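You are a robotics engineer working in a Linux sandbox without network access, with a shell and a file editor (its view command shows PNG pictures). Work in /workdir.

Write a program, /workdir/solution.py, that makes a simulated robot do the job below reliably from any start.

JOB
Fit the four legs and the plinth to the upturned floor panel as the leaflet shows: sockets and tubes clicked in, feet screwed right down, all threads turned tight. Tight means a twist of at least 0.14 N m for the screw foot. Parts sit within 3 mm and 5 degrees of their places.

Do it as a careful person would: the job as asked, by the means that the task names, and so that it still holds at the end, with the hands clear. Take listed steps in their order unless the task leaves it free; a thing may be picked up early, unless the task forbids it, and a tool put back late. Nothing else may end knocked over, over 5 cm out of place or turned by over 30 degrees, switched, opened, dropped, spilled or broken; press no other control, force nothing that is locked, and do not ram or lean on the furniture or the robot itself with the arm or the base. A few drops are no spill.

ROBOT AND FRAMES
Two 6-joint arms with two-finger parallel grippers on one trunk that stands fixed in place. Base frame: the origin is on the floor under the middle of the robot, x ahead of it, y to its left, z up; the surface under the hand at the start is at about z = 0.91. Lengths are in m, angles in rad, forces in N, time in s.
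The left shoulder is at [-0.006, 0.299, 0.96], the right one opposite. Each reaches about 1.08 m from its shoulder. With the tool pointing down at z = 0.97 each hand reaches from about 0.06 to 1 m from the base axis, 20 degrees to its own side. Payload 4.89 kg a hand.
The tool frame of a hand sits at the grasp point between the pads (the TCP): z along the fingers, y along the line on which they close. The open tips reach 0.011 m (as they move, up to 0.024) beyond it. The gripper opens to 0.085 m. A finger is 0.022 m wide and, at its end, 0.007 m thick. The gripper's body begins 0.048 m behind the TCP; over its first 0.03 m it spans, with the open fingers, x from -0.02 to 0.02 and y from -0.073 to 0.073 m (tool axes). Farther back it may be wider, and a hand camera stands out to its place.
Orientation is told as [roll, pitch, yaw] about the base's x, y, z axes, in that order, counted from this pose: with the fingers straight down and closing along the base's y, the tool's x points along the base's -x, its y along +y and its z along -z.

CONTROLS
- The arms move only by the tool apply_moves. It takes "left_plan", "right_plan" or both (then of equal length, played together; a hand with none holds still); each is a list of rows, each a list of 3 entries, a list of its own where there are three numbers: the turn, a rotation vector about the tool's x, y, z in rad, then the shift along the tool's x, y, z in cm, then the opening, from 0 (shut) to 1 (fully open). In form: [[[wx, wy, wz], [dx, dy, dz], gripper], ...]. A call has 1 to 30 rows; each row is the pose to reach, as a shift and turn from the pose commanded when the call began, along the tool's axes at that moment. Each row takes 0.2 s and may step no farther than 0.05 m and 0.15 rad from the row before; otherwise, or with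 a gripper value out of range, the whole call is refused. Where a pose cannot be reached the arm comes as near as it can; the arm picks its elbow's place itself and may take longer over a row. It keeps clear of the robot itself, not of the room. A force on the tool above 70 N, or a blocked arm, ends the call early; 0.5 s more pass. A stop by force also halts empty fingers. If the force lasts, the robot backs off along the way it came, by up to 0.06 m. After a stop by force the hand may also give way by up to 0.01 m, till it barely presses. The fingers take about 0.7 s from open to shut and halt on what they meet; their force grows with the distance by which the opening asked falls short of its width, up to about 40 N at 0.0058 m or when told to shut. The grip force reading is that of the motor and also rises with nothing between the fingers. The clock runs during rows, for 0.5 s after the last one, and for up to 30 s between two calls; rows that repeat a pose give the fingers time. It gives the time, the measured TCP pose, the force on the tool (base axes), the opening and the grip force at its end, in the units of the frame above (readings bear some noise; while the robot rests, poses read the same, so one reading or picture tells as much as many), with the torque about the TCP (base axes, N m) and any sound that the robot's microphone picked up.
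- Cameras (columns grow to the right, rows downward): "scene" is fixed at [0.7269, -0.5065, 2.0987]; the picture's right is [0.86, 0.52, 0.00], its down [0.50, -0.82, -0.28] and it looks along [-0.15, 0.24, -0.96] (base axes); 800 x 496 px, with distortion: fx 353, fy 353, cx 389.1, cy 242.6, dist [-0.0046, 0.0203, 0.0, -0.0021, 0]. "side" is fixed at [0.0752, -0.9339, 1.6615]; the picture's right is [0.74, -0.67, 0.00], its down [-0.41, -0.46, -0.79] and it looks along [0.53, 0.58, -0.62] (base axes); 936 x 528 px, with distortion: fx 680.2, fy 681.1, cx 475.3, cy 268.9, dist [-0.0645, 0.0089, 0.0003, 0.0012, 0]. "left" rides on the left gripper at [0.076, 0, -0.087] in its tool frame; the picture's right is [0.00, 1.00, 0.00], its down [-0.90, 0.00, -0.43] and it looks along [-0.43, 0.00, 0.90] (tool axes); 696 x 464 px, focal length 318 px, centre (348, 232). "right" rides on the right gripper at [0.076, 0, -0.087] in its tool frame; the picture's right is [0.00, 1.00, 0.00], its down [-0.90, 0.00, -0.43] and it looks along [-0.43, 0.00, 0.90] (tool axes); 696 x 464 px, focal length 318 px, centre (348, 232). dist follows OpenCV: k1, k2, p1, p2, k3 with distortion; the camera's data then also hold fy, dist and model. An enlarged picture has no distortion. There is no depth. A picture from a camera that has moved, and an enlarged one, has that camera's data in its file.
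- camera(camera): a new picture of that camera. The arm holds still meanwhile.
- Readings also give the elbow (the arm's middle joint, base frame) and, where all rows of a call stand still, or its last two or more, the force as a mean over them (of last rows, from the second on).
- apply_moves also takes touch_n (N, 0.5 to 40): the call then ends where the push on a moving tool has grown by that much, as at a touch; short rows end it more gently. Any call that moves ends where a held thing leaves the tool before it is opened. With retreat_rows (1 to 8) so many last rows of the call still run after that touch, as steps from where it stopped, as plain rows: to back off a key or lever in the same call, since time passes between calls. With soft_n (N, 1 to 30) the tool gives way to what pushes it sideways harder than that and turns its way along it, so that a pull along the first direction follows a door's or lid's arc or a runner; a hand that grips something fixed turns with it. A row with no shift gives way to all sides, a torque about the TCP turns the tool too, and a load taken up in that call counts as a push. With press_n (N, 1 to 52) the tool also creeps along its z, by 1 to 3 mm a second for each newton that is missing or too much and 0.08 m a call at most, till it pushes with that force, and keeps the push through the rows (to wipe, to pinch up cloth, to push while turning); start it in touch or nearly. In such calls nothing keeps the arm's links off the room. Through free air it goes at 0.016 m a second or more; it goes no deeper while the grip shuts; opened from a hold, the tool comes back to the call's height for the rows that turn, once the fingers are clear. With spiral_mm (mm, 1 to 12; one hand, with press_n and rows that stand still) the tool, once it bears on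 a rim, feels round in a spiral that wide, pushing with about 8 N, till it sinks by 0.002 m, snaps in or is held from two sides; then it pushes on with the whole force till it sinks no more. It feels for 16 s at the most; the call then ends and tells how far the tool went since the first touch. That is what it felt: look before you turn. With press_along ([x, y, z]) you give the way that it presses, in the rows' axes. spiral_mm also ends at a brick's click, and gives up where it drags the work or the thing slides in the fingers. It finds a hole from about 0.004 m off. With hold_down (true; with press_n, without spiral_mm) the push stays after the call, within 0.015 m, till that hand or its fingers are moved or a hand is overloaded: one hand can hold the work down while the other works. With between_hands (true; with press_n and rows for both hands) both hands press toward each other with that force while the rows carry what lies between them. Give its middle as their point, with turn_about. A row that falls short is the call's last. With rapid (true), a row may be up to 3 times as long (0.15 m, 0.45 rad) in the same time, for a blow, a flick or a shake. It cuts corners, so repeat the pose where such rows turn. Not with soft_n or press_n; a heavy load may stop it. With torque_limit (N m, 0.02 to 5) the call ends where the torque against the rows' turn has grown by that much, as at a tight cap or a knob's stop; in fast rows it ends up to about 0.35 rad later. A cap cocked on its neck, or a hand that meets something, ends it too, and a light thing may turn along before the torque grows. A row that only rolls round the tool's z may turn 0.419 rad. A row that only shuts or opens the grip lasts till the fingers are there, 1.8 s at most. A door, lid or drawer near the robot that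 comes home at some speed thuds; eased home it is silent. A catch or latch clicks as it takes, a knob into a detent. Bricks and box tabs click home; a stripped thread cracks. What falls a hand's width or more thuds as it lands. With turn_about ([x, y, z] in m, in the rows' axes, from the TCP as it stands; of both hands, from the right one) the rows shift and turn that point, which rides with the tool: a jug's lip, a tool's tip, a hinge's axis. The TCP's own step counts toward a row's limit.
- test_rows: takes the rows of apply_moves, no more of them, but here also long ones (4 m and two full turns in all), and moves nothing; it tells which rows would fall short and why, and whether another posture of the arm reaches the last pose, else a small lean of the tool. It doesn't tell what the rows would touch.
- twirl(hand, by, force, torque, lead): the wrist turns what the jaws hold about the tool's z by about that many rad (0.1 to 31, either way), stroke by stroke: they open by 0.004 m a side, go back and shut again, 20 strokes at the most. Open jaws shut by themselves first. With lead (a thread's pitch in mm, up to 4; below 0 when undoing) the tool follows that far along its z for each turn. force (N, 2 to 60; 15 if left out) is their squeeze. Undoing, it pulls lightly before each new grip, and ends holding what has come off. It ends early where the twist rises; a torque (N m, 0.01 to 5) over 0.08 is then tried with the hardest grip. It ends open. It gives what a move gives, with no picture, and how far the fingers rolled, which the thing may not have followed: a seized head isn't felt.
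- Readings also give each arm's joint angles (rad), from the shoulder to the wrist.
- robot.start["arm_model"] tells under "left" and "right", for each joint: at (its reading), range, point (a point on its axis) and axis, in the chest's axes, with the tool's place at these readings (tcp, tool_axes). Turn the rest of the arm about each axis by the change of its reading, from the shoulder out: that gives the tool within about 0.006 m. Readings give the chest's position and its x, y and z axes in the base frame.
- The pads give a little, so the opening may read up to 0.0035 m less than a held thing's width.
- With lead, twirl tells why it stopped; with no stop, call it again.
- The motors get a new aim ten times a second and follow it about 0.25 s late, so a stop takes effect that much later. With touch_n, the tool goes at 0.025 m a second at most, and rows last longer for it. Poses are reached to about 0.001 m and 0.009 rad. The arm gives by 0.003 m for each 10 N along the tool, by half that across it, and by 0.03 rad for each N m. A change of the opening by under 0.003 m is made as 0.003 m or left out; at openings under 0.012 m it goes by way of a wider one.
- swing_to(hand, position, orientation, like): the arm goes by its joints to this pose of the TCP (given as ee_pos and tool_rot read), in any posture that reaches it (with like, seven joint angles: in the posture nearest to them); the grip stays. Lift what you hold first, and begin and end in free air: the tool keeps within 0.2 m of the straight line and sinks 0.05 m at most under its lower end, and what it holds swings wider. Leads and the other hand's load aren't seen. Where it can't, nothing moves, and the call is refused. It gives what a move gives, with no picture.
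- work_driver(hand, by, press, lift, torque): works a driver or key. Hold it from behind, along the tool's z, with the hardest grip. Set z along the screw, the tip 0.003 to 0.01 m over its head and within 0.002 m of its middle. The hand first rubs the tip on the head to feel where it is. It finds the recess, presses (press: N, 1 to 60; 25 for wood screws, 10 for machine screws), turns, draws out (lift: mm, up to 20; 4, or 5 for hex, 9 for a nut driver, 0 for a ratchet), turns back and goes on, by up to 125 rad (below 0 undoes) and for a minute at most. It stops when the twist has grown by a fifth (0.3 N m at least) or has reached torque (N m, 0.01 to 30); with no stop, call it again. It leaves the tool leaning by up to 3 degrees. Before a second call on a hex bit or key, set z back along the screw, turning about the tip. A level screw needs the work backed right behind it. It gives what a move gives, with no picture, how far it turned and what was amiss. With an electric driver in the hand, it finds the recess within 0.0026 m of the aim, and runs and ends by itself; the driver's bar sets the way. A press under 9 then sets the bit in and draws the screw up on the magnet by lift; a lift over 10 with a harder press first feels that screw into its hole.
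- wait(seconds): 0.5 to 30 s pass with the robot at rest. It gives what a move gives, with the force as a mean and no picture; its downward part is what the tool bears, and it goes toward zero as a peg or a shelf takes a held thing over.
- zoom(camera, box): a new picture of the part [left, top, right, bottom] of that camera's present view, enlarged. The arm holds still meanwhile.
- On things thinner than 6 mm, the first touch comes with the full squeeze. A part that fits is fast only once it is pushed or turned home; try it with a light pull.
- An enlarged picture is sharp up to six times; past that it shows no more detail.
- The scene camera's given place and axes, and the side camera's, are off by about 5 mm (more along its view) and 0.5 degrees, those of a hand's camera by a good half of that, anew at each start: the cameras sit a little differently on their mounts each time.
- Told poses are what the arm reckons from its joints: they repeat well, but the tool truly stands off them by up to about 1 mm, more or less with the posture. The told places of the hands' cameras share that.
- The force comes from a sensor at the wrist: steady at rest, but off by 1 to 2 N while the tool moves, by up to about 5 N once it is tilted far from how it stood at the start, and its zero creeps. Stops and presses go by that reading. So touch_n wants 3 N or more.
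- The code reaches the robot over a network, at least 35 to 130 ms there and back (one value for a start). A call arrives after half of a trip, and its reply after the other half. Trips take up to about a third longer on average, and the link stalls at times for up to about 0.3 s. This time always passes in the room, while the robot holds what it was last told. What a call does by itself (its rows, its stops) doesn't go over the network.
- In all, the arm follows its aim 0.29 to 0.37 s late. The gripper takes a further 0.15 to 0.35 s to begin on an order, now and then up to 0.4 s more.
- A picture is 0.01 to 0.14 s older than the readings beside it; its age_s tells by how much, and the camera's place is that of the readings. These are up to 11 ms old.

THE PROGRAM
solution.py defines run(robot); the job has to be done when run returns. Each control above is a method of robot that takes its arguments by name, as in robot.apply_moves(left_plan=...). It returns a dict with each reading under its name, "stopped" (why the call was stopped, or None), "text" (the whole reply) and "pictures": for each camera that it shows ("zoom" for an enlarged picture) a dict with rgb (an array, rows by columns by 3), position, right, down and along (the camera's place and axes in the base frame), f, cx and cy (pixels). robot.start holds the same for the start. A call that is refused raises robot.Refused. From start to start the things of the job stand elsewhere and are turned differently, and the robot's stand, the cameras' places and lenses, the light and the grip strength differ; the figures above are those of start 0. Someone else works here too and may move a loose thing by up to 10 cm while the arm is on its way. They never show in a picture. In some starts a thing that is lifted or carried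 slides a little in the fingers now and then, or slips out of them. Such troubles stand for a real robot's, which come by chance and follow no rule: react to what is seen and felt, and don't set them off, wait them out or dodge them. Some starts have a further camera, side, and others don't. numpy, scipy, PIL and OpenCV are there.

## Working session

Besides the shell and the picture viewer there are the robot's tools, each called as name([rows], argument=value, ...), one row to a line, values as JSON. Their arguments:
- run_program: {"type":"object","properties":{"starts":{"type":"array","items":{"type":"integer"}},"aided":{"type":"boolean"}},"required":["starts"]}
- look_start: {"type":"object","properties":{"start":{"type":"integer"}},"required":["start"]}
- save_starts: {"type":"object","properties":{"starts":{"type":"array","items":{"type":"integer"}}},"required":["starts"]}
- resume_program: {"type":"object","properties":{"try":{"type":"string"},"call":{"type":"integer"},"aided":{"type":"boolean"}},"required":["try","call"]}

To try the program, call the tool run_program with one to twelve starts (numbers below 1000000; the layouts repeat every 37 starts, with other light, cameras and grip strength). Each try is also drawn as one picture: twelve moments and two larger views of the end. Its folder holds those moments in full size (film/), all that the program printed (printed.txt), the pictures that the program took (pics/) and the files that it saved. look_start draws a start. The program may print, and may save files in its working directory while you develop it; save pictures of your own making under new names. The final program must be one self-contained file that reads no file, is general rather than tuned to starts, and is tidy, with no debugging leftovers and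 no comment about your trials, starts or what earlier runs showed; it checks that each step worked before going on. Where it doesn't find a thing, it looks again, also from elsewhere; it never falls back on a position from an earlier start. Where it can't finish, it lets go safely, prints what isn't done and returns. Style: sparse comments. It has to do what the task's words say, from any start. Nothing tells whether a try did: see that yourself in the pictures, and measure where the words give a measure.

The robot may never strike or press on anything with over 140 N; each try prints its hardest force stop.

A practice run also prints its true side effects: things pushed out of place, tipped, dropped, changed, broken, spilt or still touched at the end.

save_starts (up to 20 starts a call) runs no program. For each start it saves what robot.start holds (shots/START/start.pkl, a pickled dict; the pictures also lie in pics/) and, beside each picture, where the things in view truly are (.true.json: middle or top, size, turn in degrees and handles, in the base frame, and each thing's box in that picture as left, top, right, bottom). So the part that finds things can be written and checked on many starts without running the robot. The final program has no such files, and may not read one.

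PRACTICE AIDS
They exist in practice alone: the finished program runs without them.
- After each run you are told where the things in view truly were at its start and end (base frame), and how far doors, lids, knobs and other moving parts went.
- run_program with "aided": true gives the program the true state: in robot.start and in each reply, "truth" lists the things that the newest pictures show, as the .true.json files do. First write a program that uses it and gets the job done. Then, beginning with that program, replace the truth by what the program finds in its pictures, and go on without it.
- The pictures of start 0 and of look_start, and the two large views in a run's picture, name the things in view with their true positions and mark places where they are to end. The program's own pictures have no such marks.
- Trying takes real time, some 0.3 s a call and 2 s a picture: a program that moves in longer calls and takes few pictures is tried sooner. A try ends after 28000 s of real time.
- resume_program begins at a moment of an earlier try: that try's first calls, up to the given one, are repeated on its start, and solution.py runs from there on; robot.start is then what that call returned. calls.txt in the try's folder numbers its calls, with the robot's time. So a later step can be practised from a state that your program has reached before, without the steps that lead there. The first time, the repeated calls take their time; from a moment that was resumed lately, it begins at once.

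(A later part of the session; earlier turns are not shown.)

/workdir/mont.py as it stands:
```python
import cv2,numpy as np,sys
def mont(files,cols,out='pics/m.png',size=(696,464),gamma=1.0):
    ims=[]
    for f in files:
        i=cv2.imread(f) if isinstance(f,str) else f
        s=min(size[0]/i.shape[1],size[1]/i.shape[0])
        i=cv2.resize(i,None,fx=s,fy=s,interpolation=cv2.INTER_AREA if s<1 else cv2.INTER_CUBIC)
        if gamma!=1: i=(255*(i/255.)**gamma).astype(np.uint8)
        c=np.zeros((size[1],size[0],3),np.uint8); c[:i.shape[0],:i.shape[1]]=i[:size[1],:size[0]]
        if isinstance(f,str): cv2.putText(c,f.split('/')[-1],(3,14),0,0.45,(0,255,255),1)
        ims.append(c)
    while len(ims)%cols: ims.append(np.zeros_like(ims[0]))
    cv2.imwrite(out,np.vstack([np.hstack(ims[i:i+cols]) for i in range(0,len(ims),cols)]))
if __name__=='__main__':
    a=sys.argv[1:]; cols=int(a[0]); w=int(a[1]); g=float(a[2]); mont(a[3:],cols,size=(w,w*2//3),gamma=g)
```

```bash
cd /workdir && cat src/c_vision.py
```

```text
# ---------------------------------------------------------------- pictures

CAMERA = pose((0.076, 0, -0.087), axes(np.array([-0.4309, 0, 0.9024]), EY))


# How a thing's edge shows on the way out: weights of brightening, darkening and warming.
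TONES = {'hole': (14, -14, 0), 'dark': (13, 8, 16), 'grey': (0, 0, 20)}


def nudge(T, change):
    return T @ pose(change[:3]) @ turn(change[3:])


class Picture:
    def __init__(self, data, arm=None):
        self.rgb = data['rgb'].astype(np.float32)
        self.size = np.array(self.rgb.shape[1::-1])
        self.f = np.array([data['f'], data.get('fy', data['f'])])
        self.centre = np.array([data['cx'], data['cy']]) - 0.5
        self.dist = data.get('dist')
        self.told = pose(data['position'], axes(np.array(data['along']), np.array(data['right'])))
        self.arm = arm
        self.aim(arm.lens if arm else np.zeros(6))
        self.fingers = np.zeros(self.rgb.shape[:2], np.uint8)
        if arm:
            tool = self.told @ inv(CAMERA)
            for side in (1, -1):
                balls = finger_balls(arm.gap, side)
                boxes = balls[:, None, :3] + grid([-1, 1], [-1, 1], [-1, 1]) * (balls[:, None, 3:] + 0.0015)
                for group in (boxes[:27], boxes[[12, 14, 24, 26, 27, 28]], boxes[27:]):
                    self.paint(self.fingers, place(tool, group.reshape(-1, 3)))
            self.paint(self.fingers, place(tool, Solid((0, 0, -0.064), (0.021, 0.06, 0.009)).corners))

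    def aim(self, lens):
        self.T = nudge(self.told, lens)
        self.eye = self.T[:3, 3]

    def project(self, points):
        v = (points - self.eye) @ self.T[:3, :3]
        xy = v[..., :2] / np.maximum(v[..., 2:], 0.01)
        if self.dist is not None:
            k1, k2, p1, p2, k3 = self.dist
            r2 = np.minimum((xy * xy).sum(-1, keepdims=True), 2)
            xy = xy * (1 + r2 * (k1 + r2 * (k2 + r2 * k3)) + 2 * (xy @ [p2, p1])[..., None]) + r2 * [p2, p1]
        return xy * self.f + self.centre

    def scale(self, point):
        return self.f[0] / max((point - self.eye) @ self.T[:3, 2], 0.02)

    def paint(self, mask, corners):
        uv = np.clip(self.project(corners), -4000, 4000)
        cv2.fillConvexPoly(mask, cv2.convexHull((uv * 16).astype(np.int32)), 1, shift=4)

    def cover(self, bodies):
        mask = np.zeros_like(self.fingers)
        for body in bodies:
            for piece in body.shape.pieces:
                self.paint(mask, place(body.T, piece))
        return mask

    def pick(self, image, uv, outside=0):
        u, v = np.rint(uv[..., 0]).astype(int), np.rint(uv[..., 1]).astype(int)
        inside = (u >= 0) & (v >= 0) & (u < self.size[0]) & (v < self.size[1])
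        return np.where(inside, image[v * inside, u * inside], outside)

    def sample(self, image, uv):
        return cv2.remap(image, uv.astype(np.float32), None, cv2.INTER_LINEAR, borderMode=cv2.BORDER_REPLICATE)

    def shows(self, points):
        return self.pick(self.fingers, self.project(points), 1) == 0

    @cached_property
    def warmth(self):
        """Red over blue: high on wood, low on everything that belongs to the job."""
        smooth = np.log(cv2.GaussianBlur(self.rgb, (0, 0), 1.2) + 6)
        return smooth[..., 0] - smooth[..., 2]

    @cached_property
    def light(self):
        return np.log(cv2.GaussianBlur(self.rgb.mean(2), (0, 0), 0.8) + 40)

    def outline(self, body):
        """Points on the body's outline, and its outward direction there in the picture."""
        points, normals = [np.zeros((0, 3))], [np.zeros((0, 2))]
        if body.shape.facing and body.shape.facing * unit(self.eye - body.middle) @ body.T[:3, 2] < 0.25:
            return points[0], normals[0]
        for piece in body.shape.pieces:
            corners = place(body.T, piece)
            uv = self.project(corners)
            hull = cv2.convexHull(uv.astype(np.float32), returnPoints=False)[:, 0]
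            side = uv[np.roll(hull, -1)] - uv[hull]
            length = np.r_[0, np.cumsum(norm(side, axis=1))]
            count = int(np.clip(length[-1] / 3, 4, 240))
            marks = (np.arange(count) + 0.5) * length[-1] / count
            i = np.clip(np.searchsorted(length, marks) - 1, 0, len(hull) - 1)
            t = ((marks - length[i]) / np.maximum(length[i + 1] - length[i], 1e-9))[:, None]
            points.append(corners[hull[i]] * (1 - t) + corners[np.roll(hull, -1)[i]] * t)
            normals.append(unit(side[i][:, ::-1] * [1, -1]))
        points, normals = np.concatenate(points), np.concatenate(normals)
        if len(body.shape.pieces) == 1:
            return points, normals
        free = self.pick(self.cover([body]), self.project(points) + 2.5 * normals) == 0
        return points[free], normals[free]

    def in_view(self, points, normals, hidden, screens):
        """Which outline points are clear of the hidden pixels and not behind one of the screens."""
        uv = self.project(points)
        free = np.all([self.pick(hidden, uv + offset * normals, 1) == 0 for offset in (-3, 0, 4)], 0)
        rays = points + np.geomspace(0.006, 0.11, 10)[:, None, None] * unit(self.eye - points)
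        for body in screens:
            free &= body.distance(rays).min(0) > 0
        return free

    def edges(self, body, hidden, reach, screens=()):
        """Outline points in view, their normals, how far out the edge lies (px) and how clear it is."""
        points, normals = self.outline(body)
        free = self.in_view(points, normals, hidden, screens)
        points, normals = points[free], normals[free]
        if len(points) < 5:
            return None
        offsets = span(reach + 1, 0.5)
        across = self.project(points)[:, None] + offsets[:, None] * normals[:, None]
        light, warmth = (p[:, 2:] - p[:, :-2] for p in (self.sample(self.light, across), self.sample(self.warmth, across)))
        brighter, darker, warmer = TONES[body.shape.tone]
        rise, offsets = np.where(light > 0, brighter, -darker) * light + warmer * warmth, offsets[1:-1]
        peaks = (rise[:, 1:-1] >= rise[:, :-2]) & (rise[:, 1:-1] > rise[:, 2:])
        best = 1 + (peaks * rise[:, 1:-1].clip(0) * np.exp(-(offsets[1:-1] / reach) ** 2)).argmax(1)
        before, top, after = (rise[np.arange(len(best)), best + k] for k in (-1, 0, 1))
        found = offsets[best] + np.clip(0.25 * (after - before) / np.maximum(2 * top - before - after, 1e-6), -0.5, 0.5)
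        return points, normals, found, np.clip(top, 0, 1) * peaks.any(1)


def robust_step(J, offsets, weights, drift, spread, scatter):
    """The change that explains the offsets best, with outliers discounted and a prior spread."""
    J, step = J * spread, np.zeros(len(spread))
    for width in (3 * scatter, 1.5 * scatter, scatter, scatter):
        w = weights / (1 + ((offsets - J @ step) / width) ** 2) / 2
        step = np.linalg.solve(J.T @ (J * w[:, None]) + np.eye(len(spread)), J.T @ (w * offsets) - drift / spread)
    return step * spread


def edge_slopes(picture, points, normals, frame):
    """How far the outline moves outward in the picture for each shift and turn in the frame."""
    directions = frame[:3, :3].T[:, None]
    moves = np.concatenate([np.broadcast_to(directions, (3, len(points), 3)), np.cross(directions, points - frame[:3, 3])])
    return ((picture.project(points + 1e-5 * moves) - picture.project(points)) * normals).sum(-1).T / 1e-5


def fit(pictures, shapes, T, spread, others=(), reaches=(0.008, 0.005, 0.003, 0.002), frame=None):
    """Moves the shapes' pose onto their edges; gives it and the share of the outline that agrees.

    spread: how far the pose may shift along and turn about the frame's axes.
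    """
    if frame is None:
        frame = pose(place(T, shapes[0].middle[None])[0])
    offset, drift, spread = inv(frame) @ T, np.zeros(6), np.maximum(spread, 1e-6)
    hidden = [p.fingers | p.cover(b for b in others if b.shape.tone == 'dark') for p in pictures]
    screens = [b for b in others if b.shape.tone != 'dark']
    shapes = list(shapes) + shapes[0].mouths
    agreement = 0
    for reach in reaches:
        T, rows = nudge(frame, drift) @ offset, []
        for picture, mask in zip(pictures, hidden):
            pixels = float(np.clip(reach * picture.scale(frame[:3, 3]), 2, 30))
            for shape in shapes:
                darker = [Body(s, T) for s in shapes if s.tone == 'dark' and shape.tone == 'grey']
                found = picture.edges(Body(shape, T), mask | picture.cover(darker) if darker else mask, pixels, screens)
                if found:
                    J = edge_slopes(picture, found[0], found[1], pose(drift[:3] @ frame[:3, :3].T) @ frame)
                    rows.append(np.c_[J, found[2], found[3], np.full(len(J), max(pixels / 4, 0.6))])
        if not rows:
            return T, 0
        rows = np.concatenate(rows)
        step = robust_step(rows[:, :6], rows[:, 6], rows[:, 7], drift, spread, rows[:, 8])
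        drift = drift + step
        miss = rows[:, 6] - rows[:, :6] @ step
        agreement = (rows[:, 7] * np.exp(-0.5 * (miss / (2 * rows[:, 8])) ** 2)).sum() / (len(rows) + 10)
    return nudge(frame, drift) @ offset, agreement


def calibrate(pictures, panel):
    """Finds how each hand camera sits on its mount, together with the panel, from the holes."""
    arms = list(dict.fromkeys(p.arm for p in pictures))
    spread = np.r_[[0.01, 0.01, 1e-6, 1e-6, 1e-6, 0.03], np.tile([0.003] * 3 + [0.006] * 3, len(arms))]
    drift = np.zeros(len(spread))
    for shape, reach in [(PANEL, 12), (PANEL, 8), (PANEL, 5), (BORES, 5), (BORES, 3), (BORES, 2), (BORES, 2)]:
        blocks = []
        for picture in pictures:
            found = picture.edges(Body(shape, nudge(panel, drift[:6])), picture.fingers, reach)
            if found:
                J, column = np.zeros((len(found[0]), len(spread))), 6 + 6 * arms.index(picture.arm)
                J[:, :6] = edge_slopes(picture, found[0], found[1], panel)
                J[:, column:column + 6] = -edge_slopes(picture, found[0], found[1], picture.T)
                blocks.append(np.c_[J, found[2], found[3]])
        if not blocks:
            return panel, 0
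        rows = np.concatenate(blocks)
        bias = np.median(rows[:, -2]) if shape is BORES else 0
        drift += robust_step(rows[:, :-2], rows[:, -2] - bias, rows[:, -1], drift, spread, reach / 4)
        for i, arm in enumerate(arms):
            arm.lens = drift[6 + 6 * i:12 + 6 * i].copy()
        for picture in pictures:
            picture.aim(picture.arm.lens)
    return nudge(panel, drift[:6]), np.mean(rows[:, -1] * (np.abs(rows[:, -2] - bias) < 1))


def plate_search(pictures, corner, sides, poses, band):
    """The pose at which a grey rectangle stands out best against wood, and how well it does."""
    t = np.linspace(0.06, 0.94, 10)[:, None]
    a, b = np.array(sides)
    rim = corner + np.array([t * a, t * a + b, t * b, t * b + a])
    outward = np.array([-unit(b), unit(b), -unit(a), unit(a)])[:, None] * band
    scores = np.zeros(len(poses))
    for part in np.array_split(np.arange(len(poses)), 1 + len(poses) // 4000):
        inner, outer = (place(poses[part], (rim + k * outward).reshape(-1, 3)) for k in (-1, 1))
        for p in pictures:
            warmth = np.where(p.fingers, np.nan, p.warmth)
            contrast = p.pick(warmth, p.project(outer), np.nan) - p.pick(warmth, p.project(inner), np.nan)
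            scores[part] += np.nan_to_num(np.clip(contrast / 0.3, -1, 1)).mean(1) / len(pictures)
    return poses[scores.argmax()], scores.max()


def layouts(T, dx, dy, yaw):
    g = grid(dx, dy, yaw)
    return pose(T[:3, 3] + g * [1, 1, 0]) @ turn(EZ, g[:, 2]) @ pose(R=T[:3, :3])


def find_panel(pictures, near, reach, swing):
    corner, sides = np.array([-0.150, -0.182, 0]), (0.300 * EX, 0.364 * EY)
    T, _ = plate_search(pictures, corner, sides, layouts(near, span(reach, 0.015), span(reach, 0.015), span(swing, 0.1)), 0.016)
    T, score = plate_search(pictures, corner, sides, layouts(T, span(0.015, 0.003), span(0.015, 0.003), span(0.1, 0.02)), 0.007)
    return T, score


def blue_bar(pictures, panel):
    """How much bluer than the panel the place of the bar beside FRONT is."""
    strip = grid(np.arange(0.110, 0.145, 0.001), np.r_[-0.14:-0.06:0.005, 0.06:0.14:0.005], [0])
    total = 0
    for p in pictures:
        uv = p.project(place(panel, strip))
        warmth = np.where(p.shows(place(panel, strip)), p.pick(p.warmth, uv), 0).reshape(35, -1)
        total += (np.median(warmth, 0) - warmth.min(0)).mean()
    return total


def find_tray(pictures, panel):
    """The tray lies about under the panel; its holders show as light blocks with dark holes."""
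    holes = grid([0.123, -0.098], [0.26, 0.35, -0.26, -0.35], [0.017])
    rims = holes[:, None] + heading(np.arange(8) * np.pi / 4) * 0.019
    poses = layouts(pose(panel[:3, 3] * [1, 1, 0] + TRAY_Z * EZ), span(0.11, 0.003), span(0.11, 0.003), span(0.06, 0.015))
    ground = grid(span(0.36, 0.002), span(0.54, 0.002), [0])
    views = []
    for p in pictures:
        points = ground + panel[:3, 3]
        red = np.log(p.pick(cv2.GaussianBlur(p.rgb[..., 0], (0, 0), 1), p.project(points)) + 8)
        red = red.reshape(361, -1).astype(np.float32)
        ring = np.min([np.roll(red, d, (0, 1)) for d in np.rint((rims[0] - holes[0])[:, :2] / 0.002).astype(int)], 0)
        views.append(np.where(p.shows(points).reshape(red.shape), np.clip(ring - red, 0, 0.5), 0))
    spots = cv2.GaussianBlur(np.sum(views, 0), (0, 0), 2)
    cells = np.rint((place(poses, holes)[..., :2] - panel[:2, 3] + [0.36, 0.54]) / 0.002).astype(int)
    scores = np.sqrt(spots[cells[..., 0], cells[..., 1]]).sum(1)
    return poses[(scores - 3 * norm(poses[:, :2, 3] - panel[:2, 3], axis=1)).argmax()]


def find_leaflet(pictures, panel):
    lean = turn(EY, 0.42)
    corner, sides = -0.21 * EY, (0.42 * EY, 0.29 * lean[:3, 2])
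    near = pose(panel[:3, 3] * [1, 1, 0] + [0.35, -0.5, TABLE_Z]) @ turn(EZ, -0.2)
    T, _ = plate_search(pictures, corner, sides, layouts(near, span(0.22, 0.015), span(0.22, 0.015), span(0.6, 0.08)), 0.02)
    return T @ lean



def inward(mask):
    return cv2.distanceTransform(mask.astype(np.uint8), cv2.DIST_L2, 3)


def dark_depth(picture, ground, greys):
    """How far each pixel lies inside a patch that may be a part (px, below 0 outside, nan if unknown)."""
    scale, free = picture.scale(ground.mean(0)), picture.fingers == 0
    seen = picture.pick(picture.warmth, picture.project(ground[picture.shows(ground)]))
    cool = free & (picture.warmth < (np.percentile(seen, 80) if len(seen) else 0.5) - 0.25)
    backdrop = cool & (inward(inward(cool) < 0.04 * scale) < 0.046 * scale)
    light = np.log(cv2.GaussianBlur(picture.rgb.mean(2), (0, 0), 1) + 5)
    regions = [free & (inward(picture.cover([body]) == 0) < 2.5) for body in greys]
    grey = np.any(regions, 0)
    wood, tone, size = (free & ~backdrop & ~grey).astype(np.float32), light + 6 * picture.warmth, (int(0.15 * scale) | 1,) * 2
    patch = tone < cv2.blur(tone * wood, size) / (cv2.blur(wood, size) + 1e-6) - 0.9
    for region in regions:
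        if region.any():
            patch[region] = light[region] < np.median(light[region]) - 0.55
    patch = cv2.morphologyEx((patch & free).astype(np.uint8), cv2.MORPH_OPEN, np.ones((3, 3)))
    patch = cv2.morphologyEx(patch, cv2.MORPH_CLOSE, np.ones((5, 5)))
    depth = inward(patch) - inward(patch == 0)
    return np.where(free & (grey | ~backdrop), depth - 0.5 * np.sign(depth), np.nan)


def attitudes(shape):
    """Poses with the shape's middle at the origin and its axis in all directions."""
    steps = [(0, 1), (25, 8), (47, 12), (70, 16), (90, 18), (110, 16), (145, 8), (180, 1)]
    directions = np.concatenate([leaning(rad(np.full(n, tilt)), np.arange(n) * 2 * np.pi / n) for tilt, n in steps])
    if shape is TUBE:
        directions = np.r_[[EZ], leaning(rad(np.full(18, 90)), np.arange(18) * np.pi / 18), directions[9:21]]
    return pose(R=axes(directions, np.array([0.83, 0.55, 0.07]))) @ pose(-shape.middle)


def guesses(pictures, depths, seed, shape):
    """The attitudes and places near the seed whose outlines follow the patches best."""
    poses = attitudes(shape)
    corners = place(poses, shape.corners)
    reach = (0.025, 0.01) if shape is TUBE else (0.015, 0.015)
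    bearings = turn(EZ, np.arctan2(poses[:, 1, 2], poses[:, 0, 2]))
    shifts = place(bearings, grid(span(reach[0], 0.005), span(reach[1], 0.005), [0, 0.008, 0.017, 0.026]))
    middles = seed * [1, 1, 0] + (TABLE_Z - corners[..., 2].min(1))[:, None] * EZ
    corners = corners + middles[:, None]
    cost = np.zeros(shifts.shape[:2])
    for picture, depth in zip(pictures, depths):
        extreme = (picture.project(corners) @ heading(np.arange(16) * np.pi / 8)[:, :2].T).argmax(1)
        rim = np.take_along_axis(corners, extreme[..., None], 1)
        if shape is TUBE:
            rim = np.concatenate([rim, (rim + np.roll(rim, 1, 1)) / 2], 1)
        inside = picture.pick(depth, picture.project(rim[:, None] + shifts[:, :, None]), np.nan) / picture.scale(seed)
        cost += np.nan_to_num(np.where(inside > 0, np.minimum(inside, 0.005), np.minimum(-inside, 0.012)), nan=0.003).mean(-1)
    return [(cost[i, k] / len(pictures), shape, pose(middles[i] + shifts[i, k]) @ poses[i]) for i, k in enumerate(cost.argmin(1))]


def fit_part(pictures, part, others, reaches=(0.009, 0.006, 0.004, 0.002)):
    T, agreement = fit(pictures, [part.shape], part.T, [0.01, 0.01, 0.01, 0.25, 0.25, 0.25], others, reaches)
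    return Body(part.shape, T), agreement


def by_rings(pictures, tube, others=()):
    """The tube turned and slid so that its three light rings are at the top end, and how clear they are."""
    marks = np.arange(-0.02, 0.134, 0.0005)
    response = np.zeros(len(marks))
    for picture in pictures:
        eye = place(inv(tube.T), picture.eye[None])[0]
        around = 0.0155 * heading(np.arctan2(eye[1], eye[0]) + span(0.7, 0.1))
        uv = picture.project(place(tube.T, around[:, None] + marks[:, None] * EZ))
        seen = picture.pick(picture.fingers | picture.cover(b for b in others if b.shape.tone == 'dark'), uv, 1) == 0
        light = picture.sample(np.log(picture.rgb.mean(2) + 10), uv)
        profile = np.where(seen.sum(0) > 4, (light * seen).sum(0) / seen.sum(0).clip(1), np.nan)
        rings, gaps, beside = ([np.roll(profile, k) for k in ks] for ks in ((-8, 0, 8), (-4, 4), (-13, 13)))
        contrast = np.nan_to_num(np.min(rings, 0) - (np.mean(gaps, 0) + np.max(beside, 0)) / 2).clip(0, 0.25)
        response += np.max([np.roll(contrast, k) - 0.005 * abs(k) for k in range(-3, 4)], 0) / len(pictures)
    near_end = np.abs(np.abs(marks - tube.shape.middle[2]) - 0.0473) < 0.022
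    best = (response * near_end).argmax()
    flip = turn(EX, np.pi * (marks[best] < tube.shape.middle[2]))
    return Body(TUBE, tube.T @ along(EZ, marks[best]) @ flip @ along(EZ, 0.0097 - TUBE.height)), response[best]


def filling(pictures, depths, part, others):
    """The share of the part's outline that has a dark patch inside it and none outside."""
    marks = []
    for picture, depth in zip(pictures, depths):
        points, normals = picture.outline(part)
        uv, step = picture.project(points), 0.004 * picture.scale(part.middle) * normals
        inner, outer = (np.nan_to_num(np.sign(picture.pick(depth, uv + k * step, np.nan))) for k in (-1, 1))
        outer[picture.pick(picture.cover(b for b in others if b.shape.tone == 'dark'), uv + step) > 0] = -1
        free = picture.in_view(points, normals, picture.fingers, [b for b in others if b.shape.tone != 'dark'])
        marks.append(np.where(free, np.where(inner < 0, -1, inner * (1 - outer) / 2), 0.2))
    return np.concatenate(marks).mean()


def overlap(a, b):
    balls = a.shape.balls
    return -(b.distance(place(a.T, balls[:, :3])) - balls[:, 3]).min()


def find_parts(pictures, centre, half, known):
    """The loose parts within that distance of the centre, each with a score."""
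    ground = centre * [1, 1, 0] + grid(span(half[0], 0.004), span(half[1], 0.004), [TRAY_Z])
    depths = [dark_depth(p, ground[::7], [b for b in known if b.shape is PANEL]) for p in pictures]
    points = ground[:, None] + np.array([0.006, 0.018, 0.03, 0.045])[:, None] * EZ
    inside = np.array([p.pick(d, p.project(points), np.nan) / p.scale(centre) for p, d in zip(pictures, depths)])
    thick = np.where((~np.isnan(inside)).sum(0) >= 2, np.nan_to_num(inside, nan=1).min(0), 0)
    points, thick, found = points[thick > 0.008], thick[thick > 0.008], []
    apart = np.all([b.distance(points) > 0.004 for b in known if b.shape is not TRAY], 0)
    points, thick = points[apart], thick[apart]
    for _ in range(60):
        if not len(points):
            break
        seed = points[thick.argmax()]
        apart = norm((points - seed)[:, :2], axis=1) > 0.02
        points, thick = points[apart], thick[apart]
        found += [g for shape in PARTS for g in sorted(guesses(pictures, depths, seed, shape), key=lambda g: g[0])[:6]]
    tried, scored = [], []
    for cost, shape, T in sorted(found, key=lambda g: g[0]):
        part = Body(shape, T)
        near = [(c, b) for c, b in tried if norm(b.middle - part.middle) < 0.022]
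        if cost > min([0.0048] + [c + 0.0013 for c, _ in near]) or len(near) >= 8 or any(
                b.shape is shape and b.T[:3, 2] @ T[:3, 2] > 0.92 for _, b in near):
            continue
        tried.append((cost, part))
        part, agreement = fit_part(pictures, part, known)
        scored.append((agreement + filling(pictures, depths, part, known), part))
    parts = []
    for _, part in sorted(scored, key=lambda s: -s[0]):
        if all(overlap(part, b) < 0.006 for b in parts + known if b.shape is not TRAY):
            parts.append(part)
    scored = []
    for part in parts:
        others = known + [b for b in parts if b is not part]
        ringed, clear = by_rings(pictures, part, others) if part.shape is TUBE else (part, 1)
        part, agreement = fit_part(pictures, ringed if clear > 0.03 else part, others, (0.003, 0.002, 0.002))
        scored.append((agreement + filling(pictures, depths, part, others) - 0.4 * (clear < 0.03), part))
    return scored


def fit_plinth(pictures, T, others, spread=(0.01, 0.01, 0.005, 0.01, 0.02, 0.05), reaches=(0.012, 0.008, 0.005, 0.003, 0.002)):
    return fit(pictures, PLINTH, T, spread, others, reaches)


def find_plinth(pictures, near, reach, others):
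    """The upright plinth near that pose, whichever way it faces, and how well it agrees."""
    corner, sides = -0.2 * EY, (0.4 * EY, BOARD_TOP * EZ)
    board, _ = plate_search(pictures, corner, sides, layouts(near, span(reach, 0.015), span(reach, 0.02), span(0.45, 0.075)), 0.02)
    board, _ = plate_search(pictures, corner, sides, layouts(board, span(0.016, 0.004), span(0.02, 0.005), span(0.08, 0.02)), 0.01)
    board = fit(pictures, [BOARD], board @ along(EX, -BOARD_X), (0.01, 0.01, 0.005, 0.01, 0.01, 0.05), others)[0] @ along(EX, BOARD_X)
    ways = [board @ turn(EZ, angle) @ along(EX, -BOARD_X) for angle in (0, np.pi)]
    clips = [fit(pictures, PLINTH[1:], T, np.full(6, 0.002), others + [Body(BOARD, T)], (0.003, 0.002))[1] for T in ways]
    T, agreement = fit_plinth(pictures, ways[np.argmax(clips)], others, reaches=(0.004, 0.003, 0.002))
    return T, min(agreement, max(clips))
```

```bash
cd /workdir; cat off.py; cat dump.py; ls dev runs | head -60
```

```text
# offline helpers: load src, collected data
import glob,pickle,time,numpy as np,cv2
for f in sorted(glob.glob('/workdir/src/*.py')): exec(compile(open(f).read(),f,'exec'),globals())
from mont import mont
class FA:
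    def __init__(s,name,lens): s.name=name; s.lens=lens; s.gap=0.085
def load(path):
    d=pickle.load(open(path,'rb')); arms={n:FA(n,l) for n,l in d['lens'].items()}
    pics=[]; th={}
    for e in d['log']:
        a=arms.get(e['cam'])
        if a: a.gap=e['gap']
        p=Picture(e['data'],a); p.tag=e['tag']; p.cam=e['cam']; pics.append(p)
        t=e['truth']
        if t:
            for x in (t['things'] if isinstance(t,dict) else t): th[(x['name'],tuple(x['centre']))]=x
    d['pics']=pics; d['truth']=[th[k] for k in sorted(th)]; d['arms']=arms
    return d
def draw(p,bodies,gamma=0.7,scale=1,col=(0,255,0),im=None):
    if im is None:
        im=(255*(p.rgb[...,::-1]/255)**gamma).astype(np.uint8).copy()
        if scale!=1: im=cv2.resize(im,None,fx=scale,fy=scale,interpolation=cv2.INTER_CUBIC)
    for b in bodies:
        pts,_=p.outline(b)
        for u,v in (p.project(pts)+.5)*scale-.5:
            if 0<=u<im.shape[1]-1 and 0<=v<im.shape[0]-1: im[int(round(v)),int(round(u))]=col
    return im
def crop(p,im,point,half,scale=1):
    u,v=((p.project(point)+.5)*scale).astype(int); h=int(half*p.scale(point)*scale)
    return cv2.getRectSubPix(im,(2*h,2*h),(float(u),float(v)))
SH={s.name:s for s in PARTS}
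def labels(f): return [Body(SH[n],T) for n,T,a in pickle.load(open(f.replace('data','lab'),'rb'))]
def start_of(f): return int(f.split('start')[1].split('/')[0])
FILES=sorted(glob.glob('/workdir/runs/01[5-8]_*/data.pkl'),key=start_of)
import json,glob,sys,pickle
import numpy as np
def truth(s):
    th={}
    for f in glob.glob(f'shots/{s}/pics/*.true.json'):
        for t in json.load(open(f))['things']:
            th[(t['name'],tuple(t['centre']))]=t
    return [th[k] for k in sorted(th)]
if __name__=='__main__':
  for s in range(37):
    th=truth(s)
    d=pickle.load(open(f'shots/{s}/start.pkl','rb'))
    g=lambda n:[(t['centre'],t['yaw'],t['tilt']) for t in th if t['name']==n]
    print(s,len(th),'side' in d['pictures'],'board',g('leg parts board'),'pan',g('unit floor panel'),'pl',g('plinth board'),'S',[t['tilt'] for t in th if t['name']=='leg socket'],'T',[t['tilt'] for t in th if t['name']=='leg tube'],'F',[t['tilt'] for t in th if t['name']=='screw foot'], set((t['name'],tuple(t['size'])) for t in th if tuple(t['size']) not in {(0.8, 0.335, 0.031),(0.058, 0.058, 0.043),(0.031, 0.031, 0.114),(0.4, 0.083, 0.145),(0.049, 0.049, 0.051),(0.364, 0.301, 0.018)}))
dev:
cal0.py
collect.py
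e1.py
e10.py
e11.py
e2.py
e3.py
e4.py
e5.py
e6.py
e7.py
e8.py
e9.py
kin.py
lib0.py
lib1.py
pinch.py
t_cal.py

runs:
003_start0
004_start0
005_start0
005_start1
005_start11
005_start17
005_start2
005_start25
005_start28
005_start29
005_start3
005_start30
005_start6
005_start8
006_start2
006_start6
006_start9
007_start9
008_start6
009_start6
010_start6
011_start11
011_start2
011_start9
012_start0
012_start11
012_start2
012_start9
013_start0
013_start11
013_start20
013_start9
014_start11
014_start17
014_start2
014_start28
015_start0
015_start1
015_start29
```

```bash
cd /workdir && cat dev/lib1.py | head -120; cat dev/e10.py; cat dev/e8.py | head -90
```

```text
import numpy as np, pickle, os, cv2, time
from scipy.spatial.transform import Rotation as Rot
R0=np.diag([-1.,1,-1]); EZ=np.array([0,0,1.])
def rot_of(rpy): return Rot.from_euler('xyz',rpy).as_matrix()@R0
def rpy_of(R): return Rot.from_matrix(R@R0.T).as_euler('xyz')
def unit(v): v=np.asarray(v,float); return v/np.linalg.norm(v,axis=-1,keepdims=True)
def rv(v): return Rot.from_rotvec(v).as_matrix()
def ik(h,p,R):
    m=np.array([1,1 if h=='right' else -1,1.])
    p=p*m; z=R[...,2]*m; x=R[...,0]*m
    W=p-0.242*z-np.array([0.06,-0.42,0.96])
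    r=np.hypot(W[...,0],W[...,1])
    q0=np.arctan2(W[...,1],W[...,0])-np.arcsin(0.134/r)
    a=np.stack([np.cos(q0),np.sin(q0),0*q0],-1); n=np.stack([-np.sin(q0),np.cos(q0),0*q0],-1)
    q5=np.arccos((z*n).sum(-1)); phi=np.arctan2(-(z*a).sum(-1),-z[...,2])
    d=np.cos(phi)[...,None]*a-np.sin(phi)[...,None]*EZ
    W1=W-0.1*d; u=(W1*a).sum(-1); v=W1[...,2]; D=np.hypot(u,v)
    q3=np.arccos(np.clip((D*D-.425**2-.392**2)/(2*.425*.392),-1,1))
    q1=np.arctan2(u,v)-np.arctan2(.392*np.sin(q3),.425+.392*np.cos(q3))
    q6=np.arctan2(-(np.cross(z,d)*x).sum(-1),-(d*x).sum(-1))
    return np.stack([q0,q1,q3,q1+q3-phi,q5,q6],-1),D
def path(h,p0,Ra,p1,Rb,step=0.045,ang=0.13):
    sg=1 if h=='right' else -1
    qa=ik(h,p0,Ra)[0][5]; qb=ik(h,p1,Rb)[0][5]
    ax=np.cross(Ra[:,2],Rb[:,2]); th=np.arctan2(np.linalg.norm(ax),Ra[:,2]@Rb[:,2]); ax=ax/max(np.linalg.norm(ax),1e-9)
    n=max(1,int(np.ceil(np.linalg.norm(p1-p0)/step)))
    while True:
        t=np.arange(n+1)/n; P=p0+t[:,None]*(p1-p0); Rs=rv(t[:,None]*ax*th)@Ra
        dq=qa+t*(qb-qa)-ik(h,P,Rs)[0][:,5]
        Rs=Rs@rv(sg*dq[:,None]*EZ)
        mx=Rot.from_matrix(Rs[:-1].transpose(0,2,1)@Rs[1:]).magnitude().max()
        if mx<=ang: return P[1:],Rs[1:]
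        n=max(n+1,int(n*mx/ang))
class Bot:
    def __init__(s,robot):
        s.r=robot; s.last=robot.start; s.g={h:min(1,s.last[h+'_finger_gap']/0.085) if s.last[h+'_grasp_force']<5 else 0 for h in ('left','right')}
        s.cmd={h:s.pose(h) for h in s.g}; s.n=0
    def pose(s,h): return np.array(s.last[h+'_ee_pos']),rot_of(s.last[h+'_tool_rot'])
    def play(s,h,P,Rs,**k):
        i=0
        while i<len(P):
            p0,Ra=s.cmd[h]; rows=[]
            while i<len(P) and len(rows)<30:
                w=Rot.from_matrix(Ra.T@Rs[i]).as_rotvec()
                if np.linalg.norm(w)>2.9: break
                rows.append([w.tolist(),(100*Ra.T@(P[i]-p0)).tolist(),float(s.g[h])]); i+=1
            s.last=s.r.apply_moves(**{h+'_plan':rows},**k)
            if s.last['stopped'] or 'press_n' in k or 'soft_n' in k: s.cmd[h]=s.pose(h)
            else: s.cmd[h]=(P[i-1],Rs[i-1])
            if s.last['stopped']: break
        return s.last
    def move(s,h,p=None,R=None,g=None,step=0.045,ang=0.13,hold=0,**k):
        p0,Ra=s.cmd[h]
        if R is None: R=Ra
        if p is None: p=p0
        if g is not None: s.g[h]=g
        P,Rs=path(h,p0,Ra,np.array(p,float),R,step,ang)
        return s.play(h,list(P)+[P[-1]]*hold,list(Rs)+[Rs[-1]]*hold,**k)
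    def show(s,tag,h):
        l=s.last; print(tag,'t',l['t'],l[h+'_ee_pos'],l[h+'_tool_rot'],'F',l[h+'_wrist_force'],'T',l[h+'_wrist_torque'],'gap',l[h+'_finger_gap'],l[h+'_grasp_force'],extra(l),flush=True)
def extra(l):
    return [x for x in l['text'].split('\n') if not x.startswith(('t:','left_','right_','chest','left joints','right joints'))]
def save(name,o): pickle.dump(o,open(name+'.pkl','wb'))
CAM=np.array([0.076,0,-0.087]); CAMR=np.array([[0,-0.9024,-0.4309],[1,0,0],[0,-0.4309,0.9024]])
def view(eye,at,yaw=0):
    al=unit(np.array(at,float)-eye); dn=np.array([np.cos(yaw),np.sin(yaw),0]); dn=unit(dn-al*(dn@al)); rt=np.cross(dn,al)
    R=np.stack([rt,dn,al],1)@CAMR.T; u,_,v=np.linalg.svd(R); R=u@v
    return np.array(eye)-R@CAM,R
def things(r,n): return [t for t in r['truth'] if t['name']==n]
def frame(z,y):
    z=unit(z); y=unit(np.array(y,float)-z*(z@y)); return np.stack([np.cross(y,z),y,z],1)
def both(b,T,n=None,step=0.04,g=None,**k):
    pl={}; paths={}
    for h in T: b.cmd[h]=b.pose(h) if not getattr(b,'keep',0) else b.cmd[h]
    n=n or max(len(path(h,*b.cmd[h],*T[h],step=step)[0]) for h in T)
    for h in T:
        p0,Ra=b.cmd[h]; p1,Rb=T[h]; w=Rot.from_matrix(Ra.T@Rb).as_rotvec()
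        if g is not None: b.g[h]=g
        pl[h+'_plan']=[[(w*t).tolist(),(100*t*Ra.T@(p1-p0)).tolist(),b.g[h]] for t in np.arange(1,n+1)/n]
        b.cmd[h]=T[h]
    b.last=b.r.apply_moves(**pl,**k)
def run(robot):
    b=Bot(robot)
    pl=things(robot.start,'plinth board')[0]; pa=things(robot.start,'unit floor panel')[0]
    def tr():
        r=robot.camera(camera='scene')
        print('   truth',[(t['name'],t['centre'],t['yaw'],t['tilt']) for t in r['truth'] if 'plinth' in t['name']])
    def show(t): b.show(t,'left'); b.show(t,'right')
    y=np.radians(pl['yaw']); L=np.array([np.cos(y),np.sin(y),0]); N=np.cross(EZ,L)
    c=np.array(pl['centre'])+(0.0255-0.054)*N; c[2]=0.919+0.0705
    l=np.radians(45); z=np.sin(l)*N-np.cos(l)*EZ; R=frame(z,L)
    P={'left':c-0.13*L-0.004*z,'right':c+0.13*L-0.004*z}
    print(R,[ik(h,P[h],R) for h in P])
    for h in P:
        b.move(h,P[h]-0.08*z+0.05*EZ,R,g=0.75); b.cmd[h]=b.pose(h)
    both(b,{h:(P[h]-0.05*z,R) for h in P}); robot.camera(camera='left')
    both(b,{h:(P[h],R) for h in P},touch_n=6); show('at'); b.keep=1
    both(b,{h:(P[h],R) for h in P},g=0); show('shut'); tr()
    both(b,{h:(P[h]+0.04*EZ,R) for h in P},step=0.008); show('up'); tr()
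    both(b,{h:(P[h]+0.09*EZ,R) for h in P},step=0.02)
    G={h:np.array([pa['centre'][0]+0.045,pa['centre'][1]+s*0.13,1.08])-0.004*z for h,s in (('left',1),('right',-1))}
    both(b,{h:(G[h],rv(EZ*(-np.pi/2-y))@R) for h in P},step=0.02); show('over'); tr()
    robot.wait(seconds=20); tr(); robot.camera(camera='left'); robot.camera(camera='right'); robot.camera(camera='side')
def run(robot):
    b=Bot(robot); h='right'; o='left'
    pl=things(robot.start,'plinth board')[0]; pa=things(robot.start,'unit floor panel')[0]
    def tr():
        r=robot.camera(camera='scene')
        print('   truth',[(t['name'],t['centre'],t['yaw'],t['tilt'],t['size']) for t in r['truth'] if 'plinth' in t['name']])
    y=np.radians(pl['yaw']); L=np.array([np.cos(y),np.sin(y),0]); N=np.cross(EZ,L); T=0.016
    c=np.array(pl['centre'])+(0.0415-T/2)*N; c[2]=pl['foot_top_z'][1]
    if N[0]<0: N=-N; L=-L
    b.move(o,[0.45,0.5,1.22],g=1)
    best=None
    for cost in range(0,120,2):
      for mu in (0,-10,10,-20,20):
        lam=cost-abs(mu)*0.7
        if lam<0 or best is not None: continue
        l,m=np.radians([lam,mu]); yy=np.cos(l)*N+np.sin(l)*EZ; z=np.cos(m)*(np.sin(l)*N-np.cos(l)*EZ)+np.sin(m)*L
        d=max(T*np.tan(l/2)*1.3,0.008); tip=c-N*T/2-d*EZ; far=c+N*T/2; g=(far-tip)@yy
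        p=tip+yy*g/2-z*(0.024+0.011*abs(np.tan(m)))
        R=frame(z,-yy)
        if ik(h,p,R)[1]<0.812 and ik(h,p+0.03*EZ,R)[1]<0.815: best=(lam,mu,p,R,g,z)
    lam,mu,p,R,g,z=best; print(lam,mu,p,g,ik(h,p,R))
    b.move(h,p-0.1*z+0.03*EZ,R,g=0.5); b.move(h,p-0.04*z); b.move(h,p,touch_n=5); b.show('at',h)
    b.move(h,g=0); b.show('shut',h); tr(); robot.camera(camera='side')
    b.move(h,p+0.012*EZ,step=0.004); b.show('up',h)
    b.move(h,p+0.03*EZ,step=0.004); b.show('up',h); tr()
    b.move(h,p+0.04*EZ-0.1*N,step=0.02); b.show('up',h); tr()
    b.move(h,[pa['centre'][0],p[1],p[2]+0.13],step=0.03); b.show('up',h); tr()
    pv,Rv=view([pa['centre'][0]-0.12,c[1]+0.33,1.28],[pa['centre'][0],c[1]+0.08,1.12],-1.2)
    b.move(o,pv,Rv); robot.camera(camera=o); robot.camera(camera='side'); robot.camera(camera=h)
    b.show('end',h)
```

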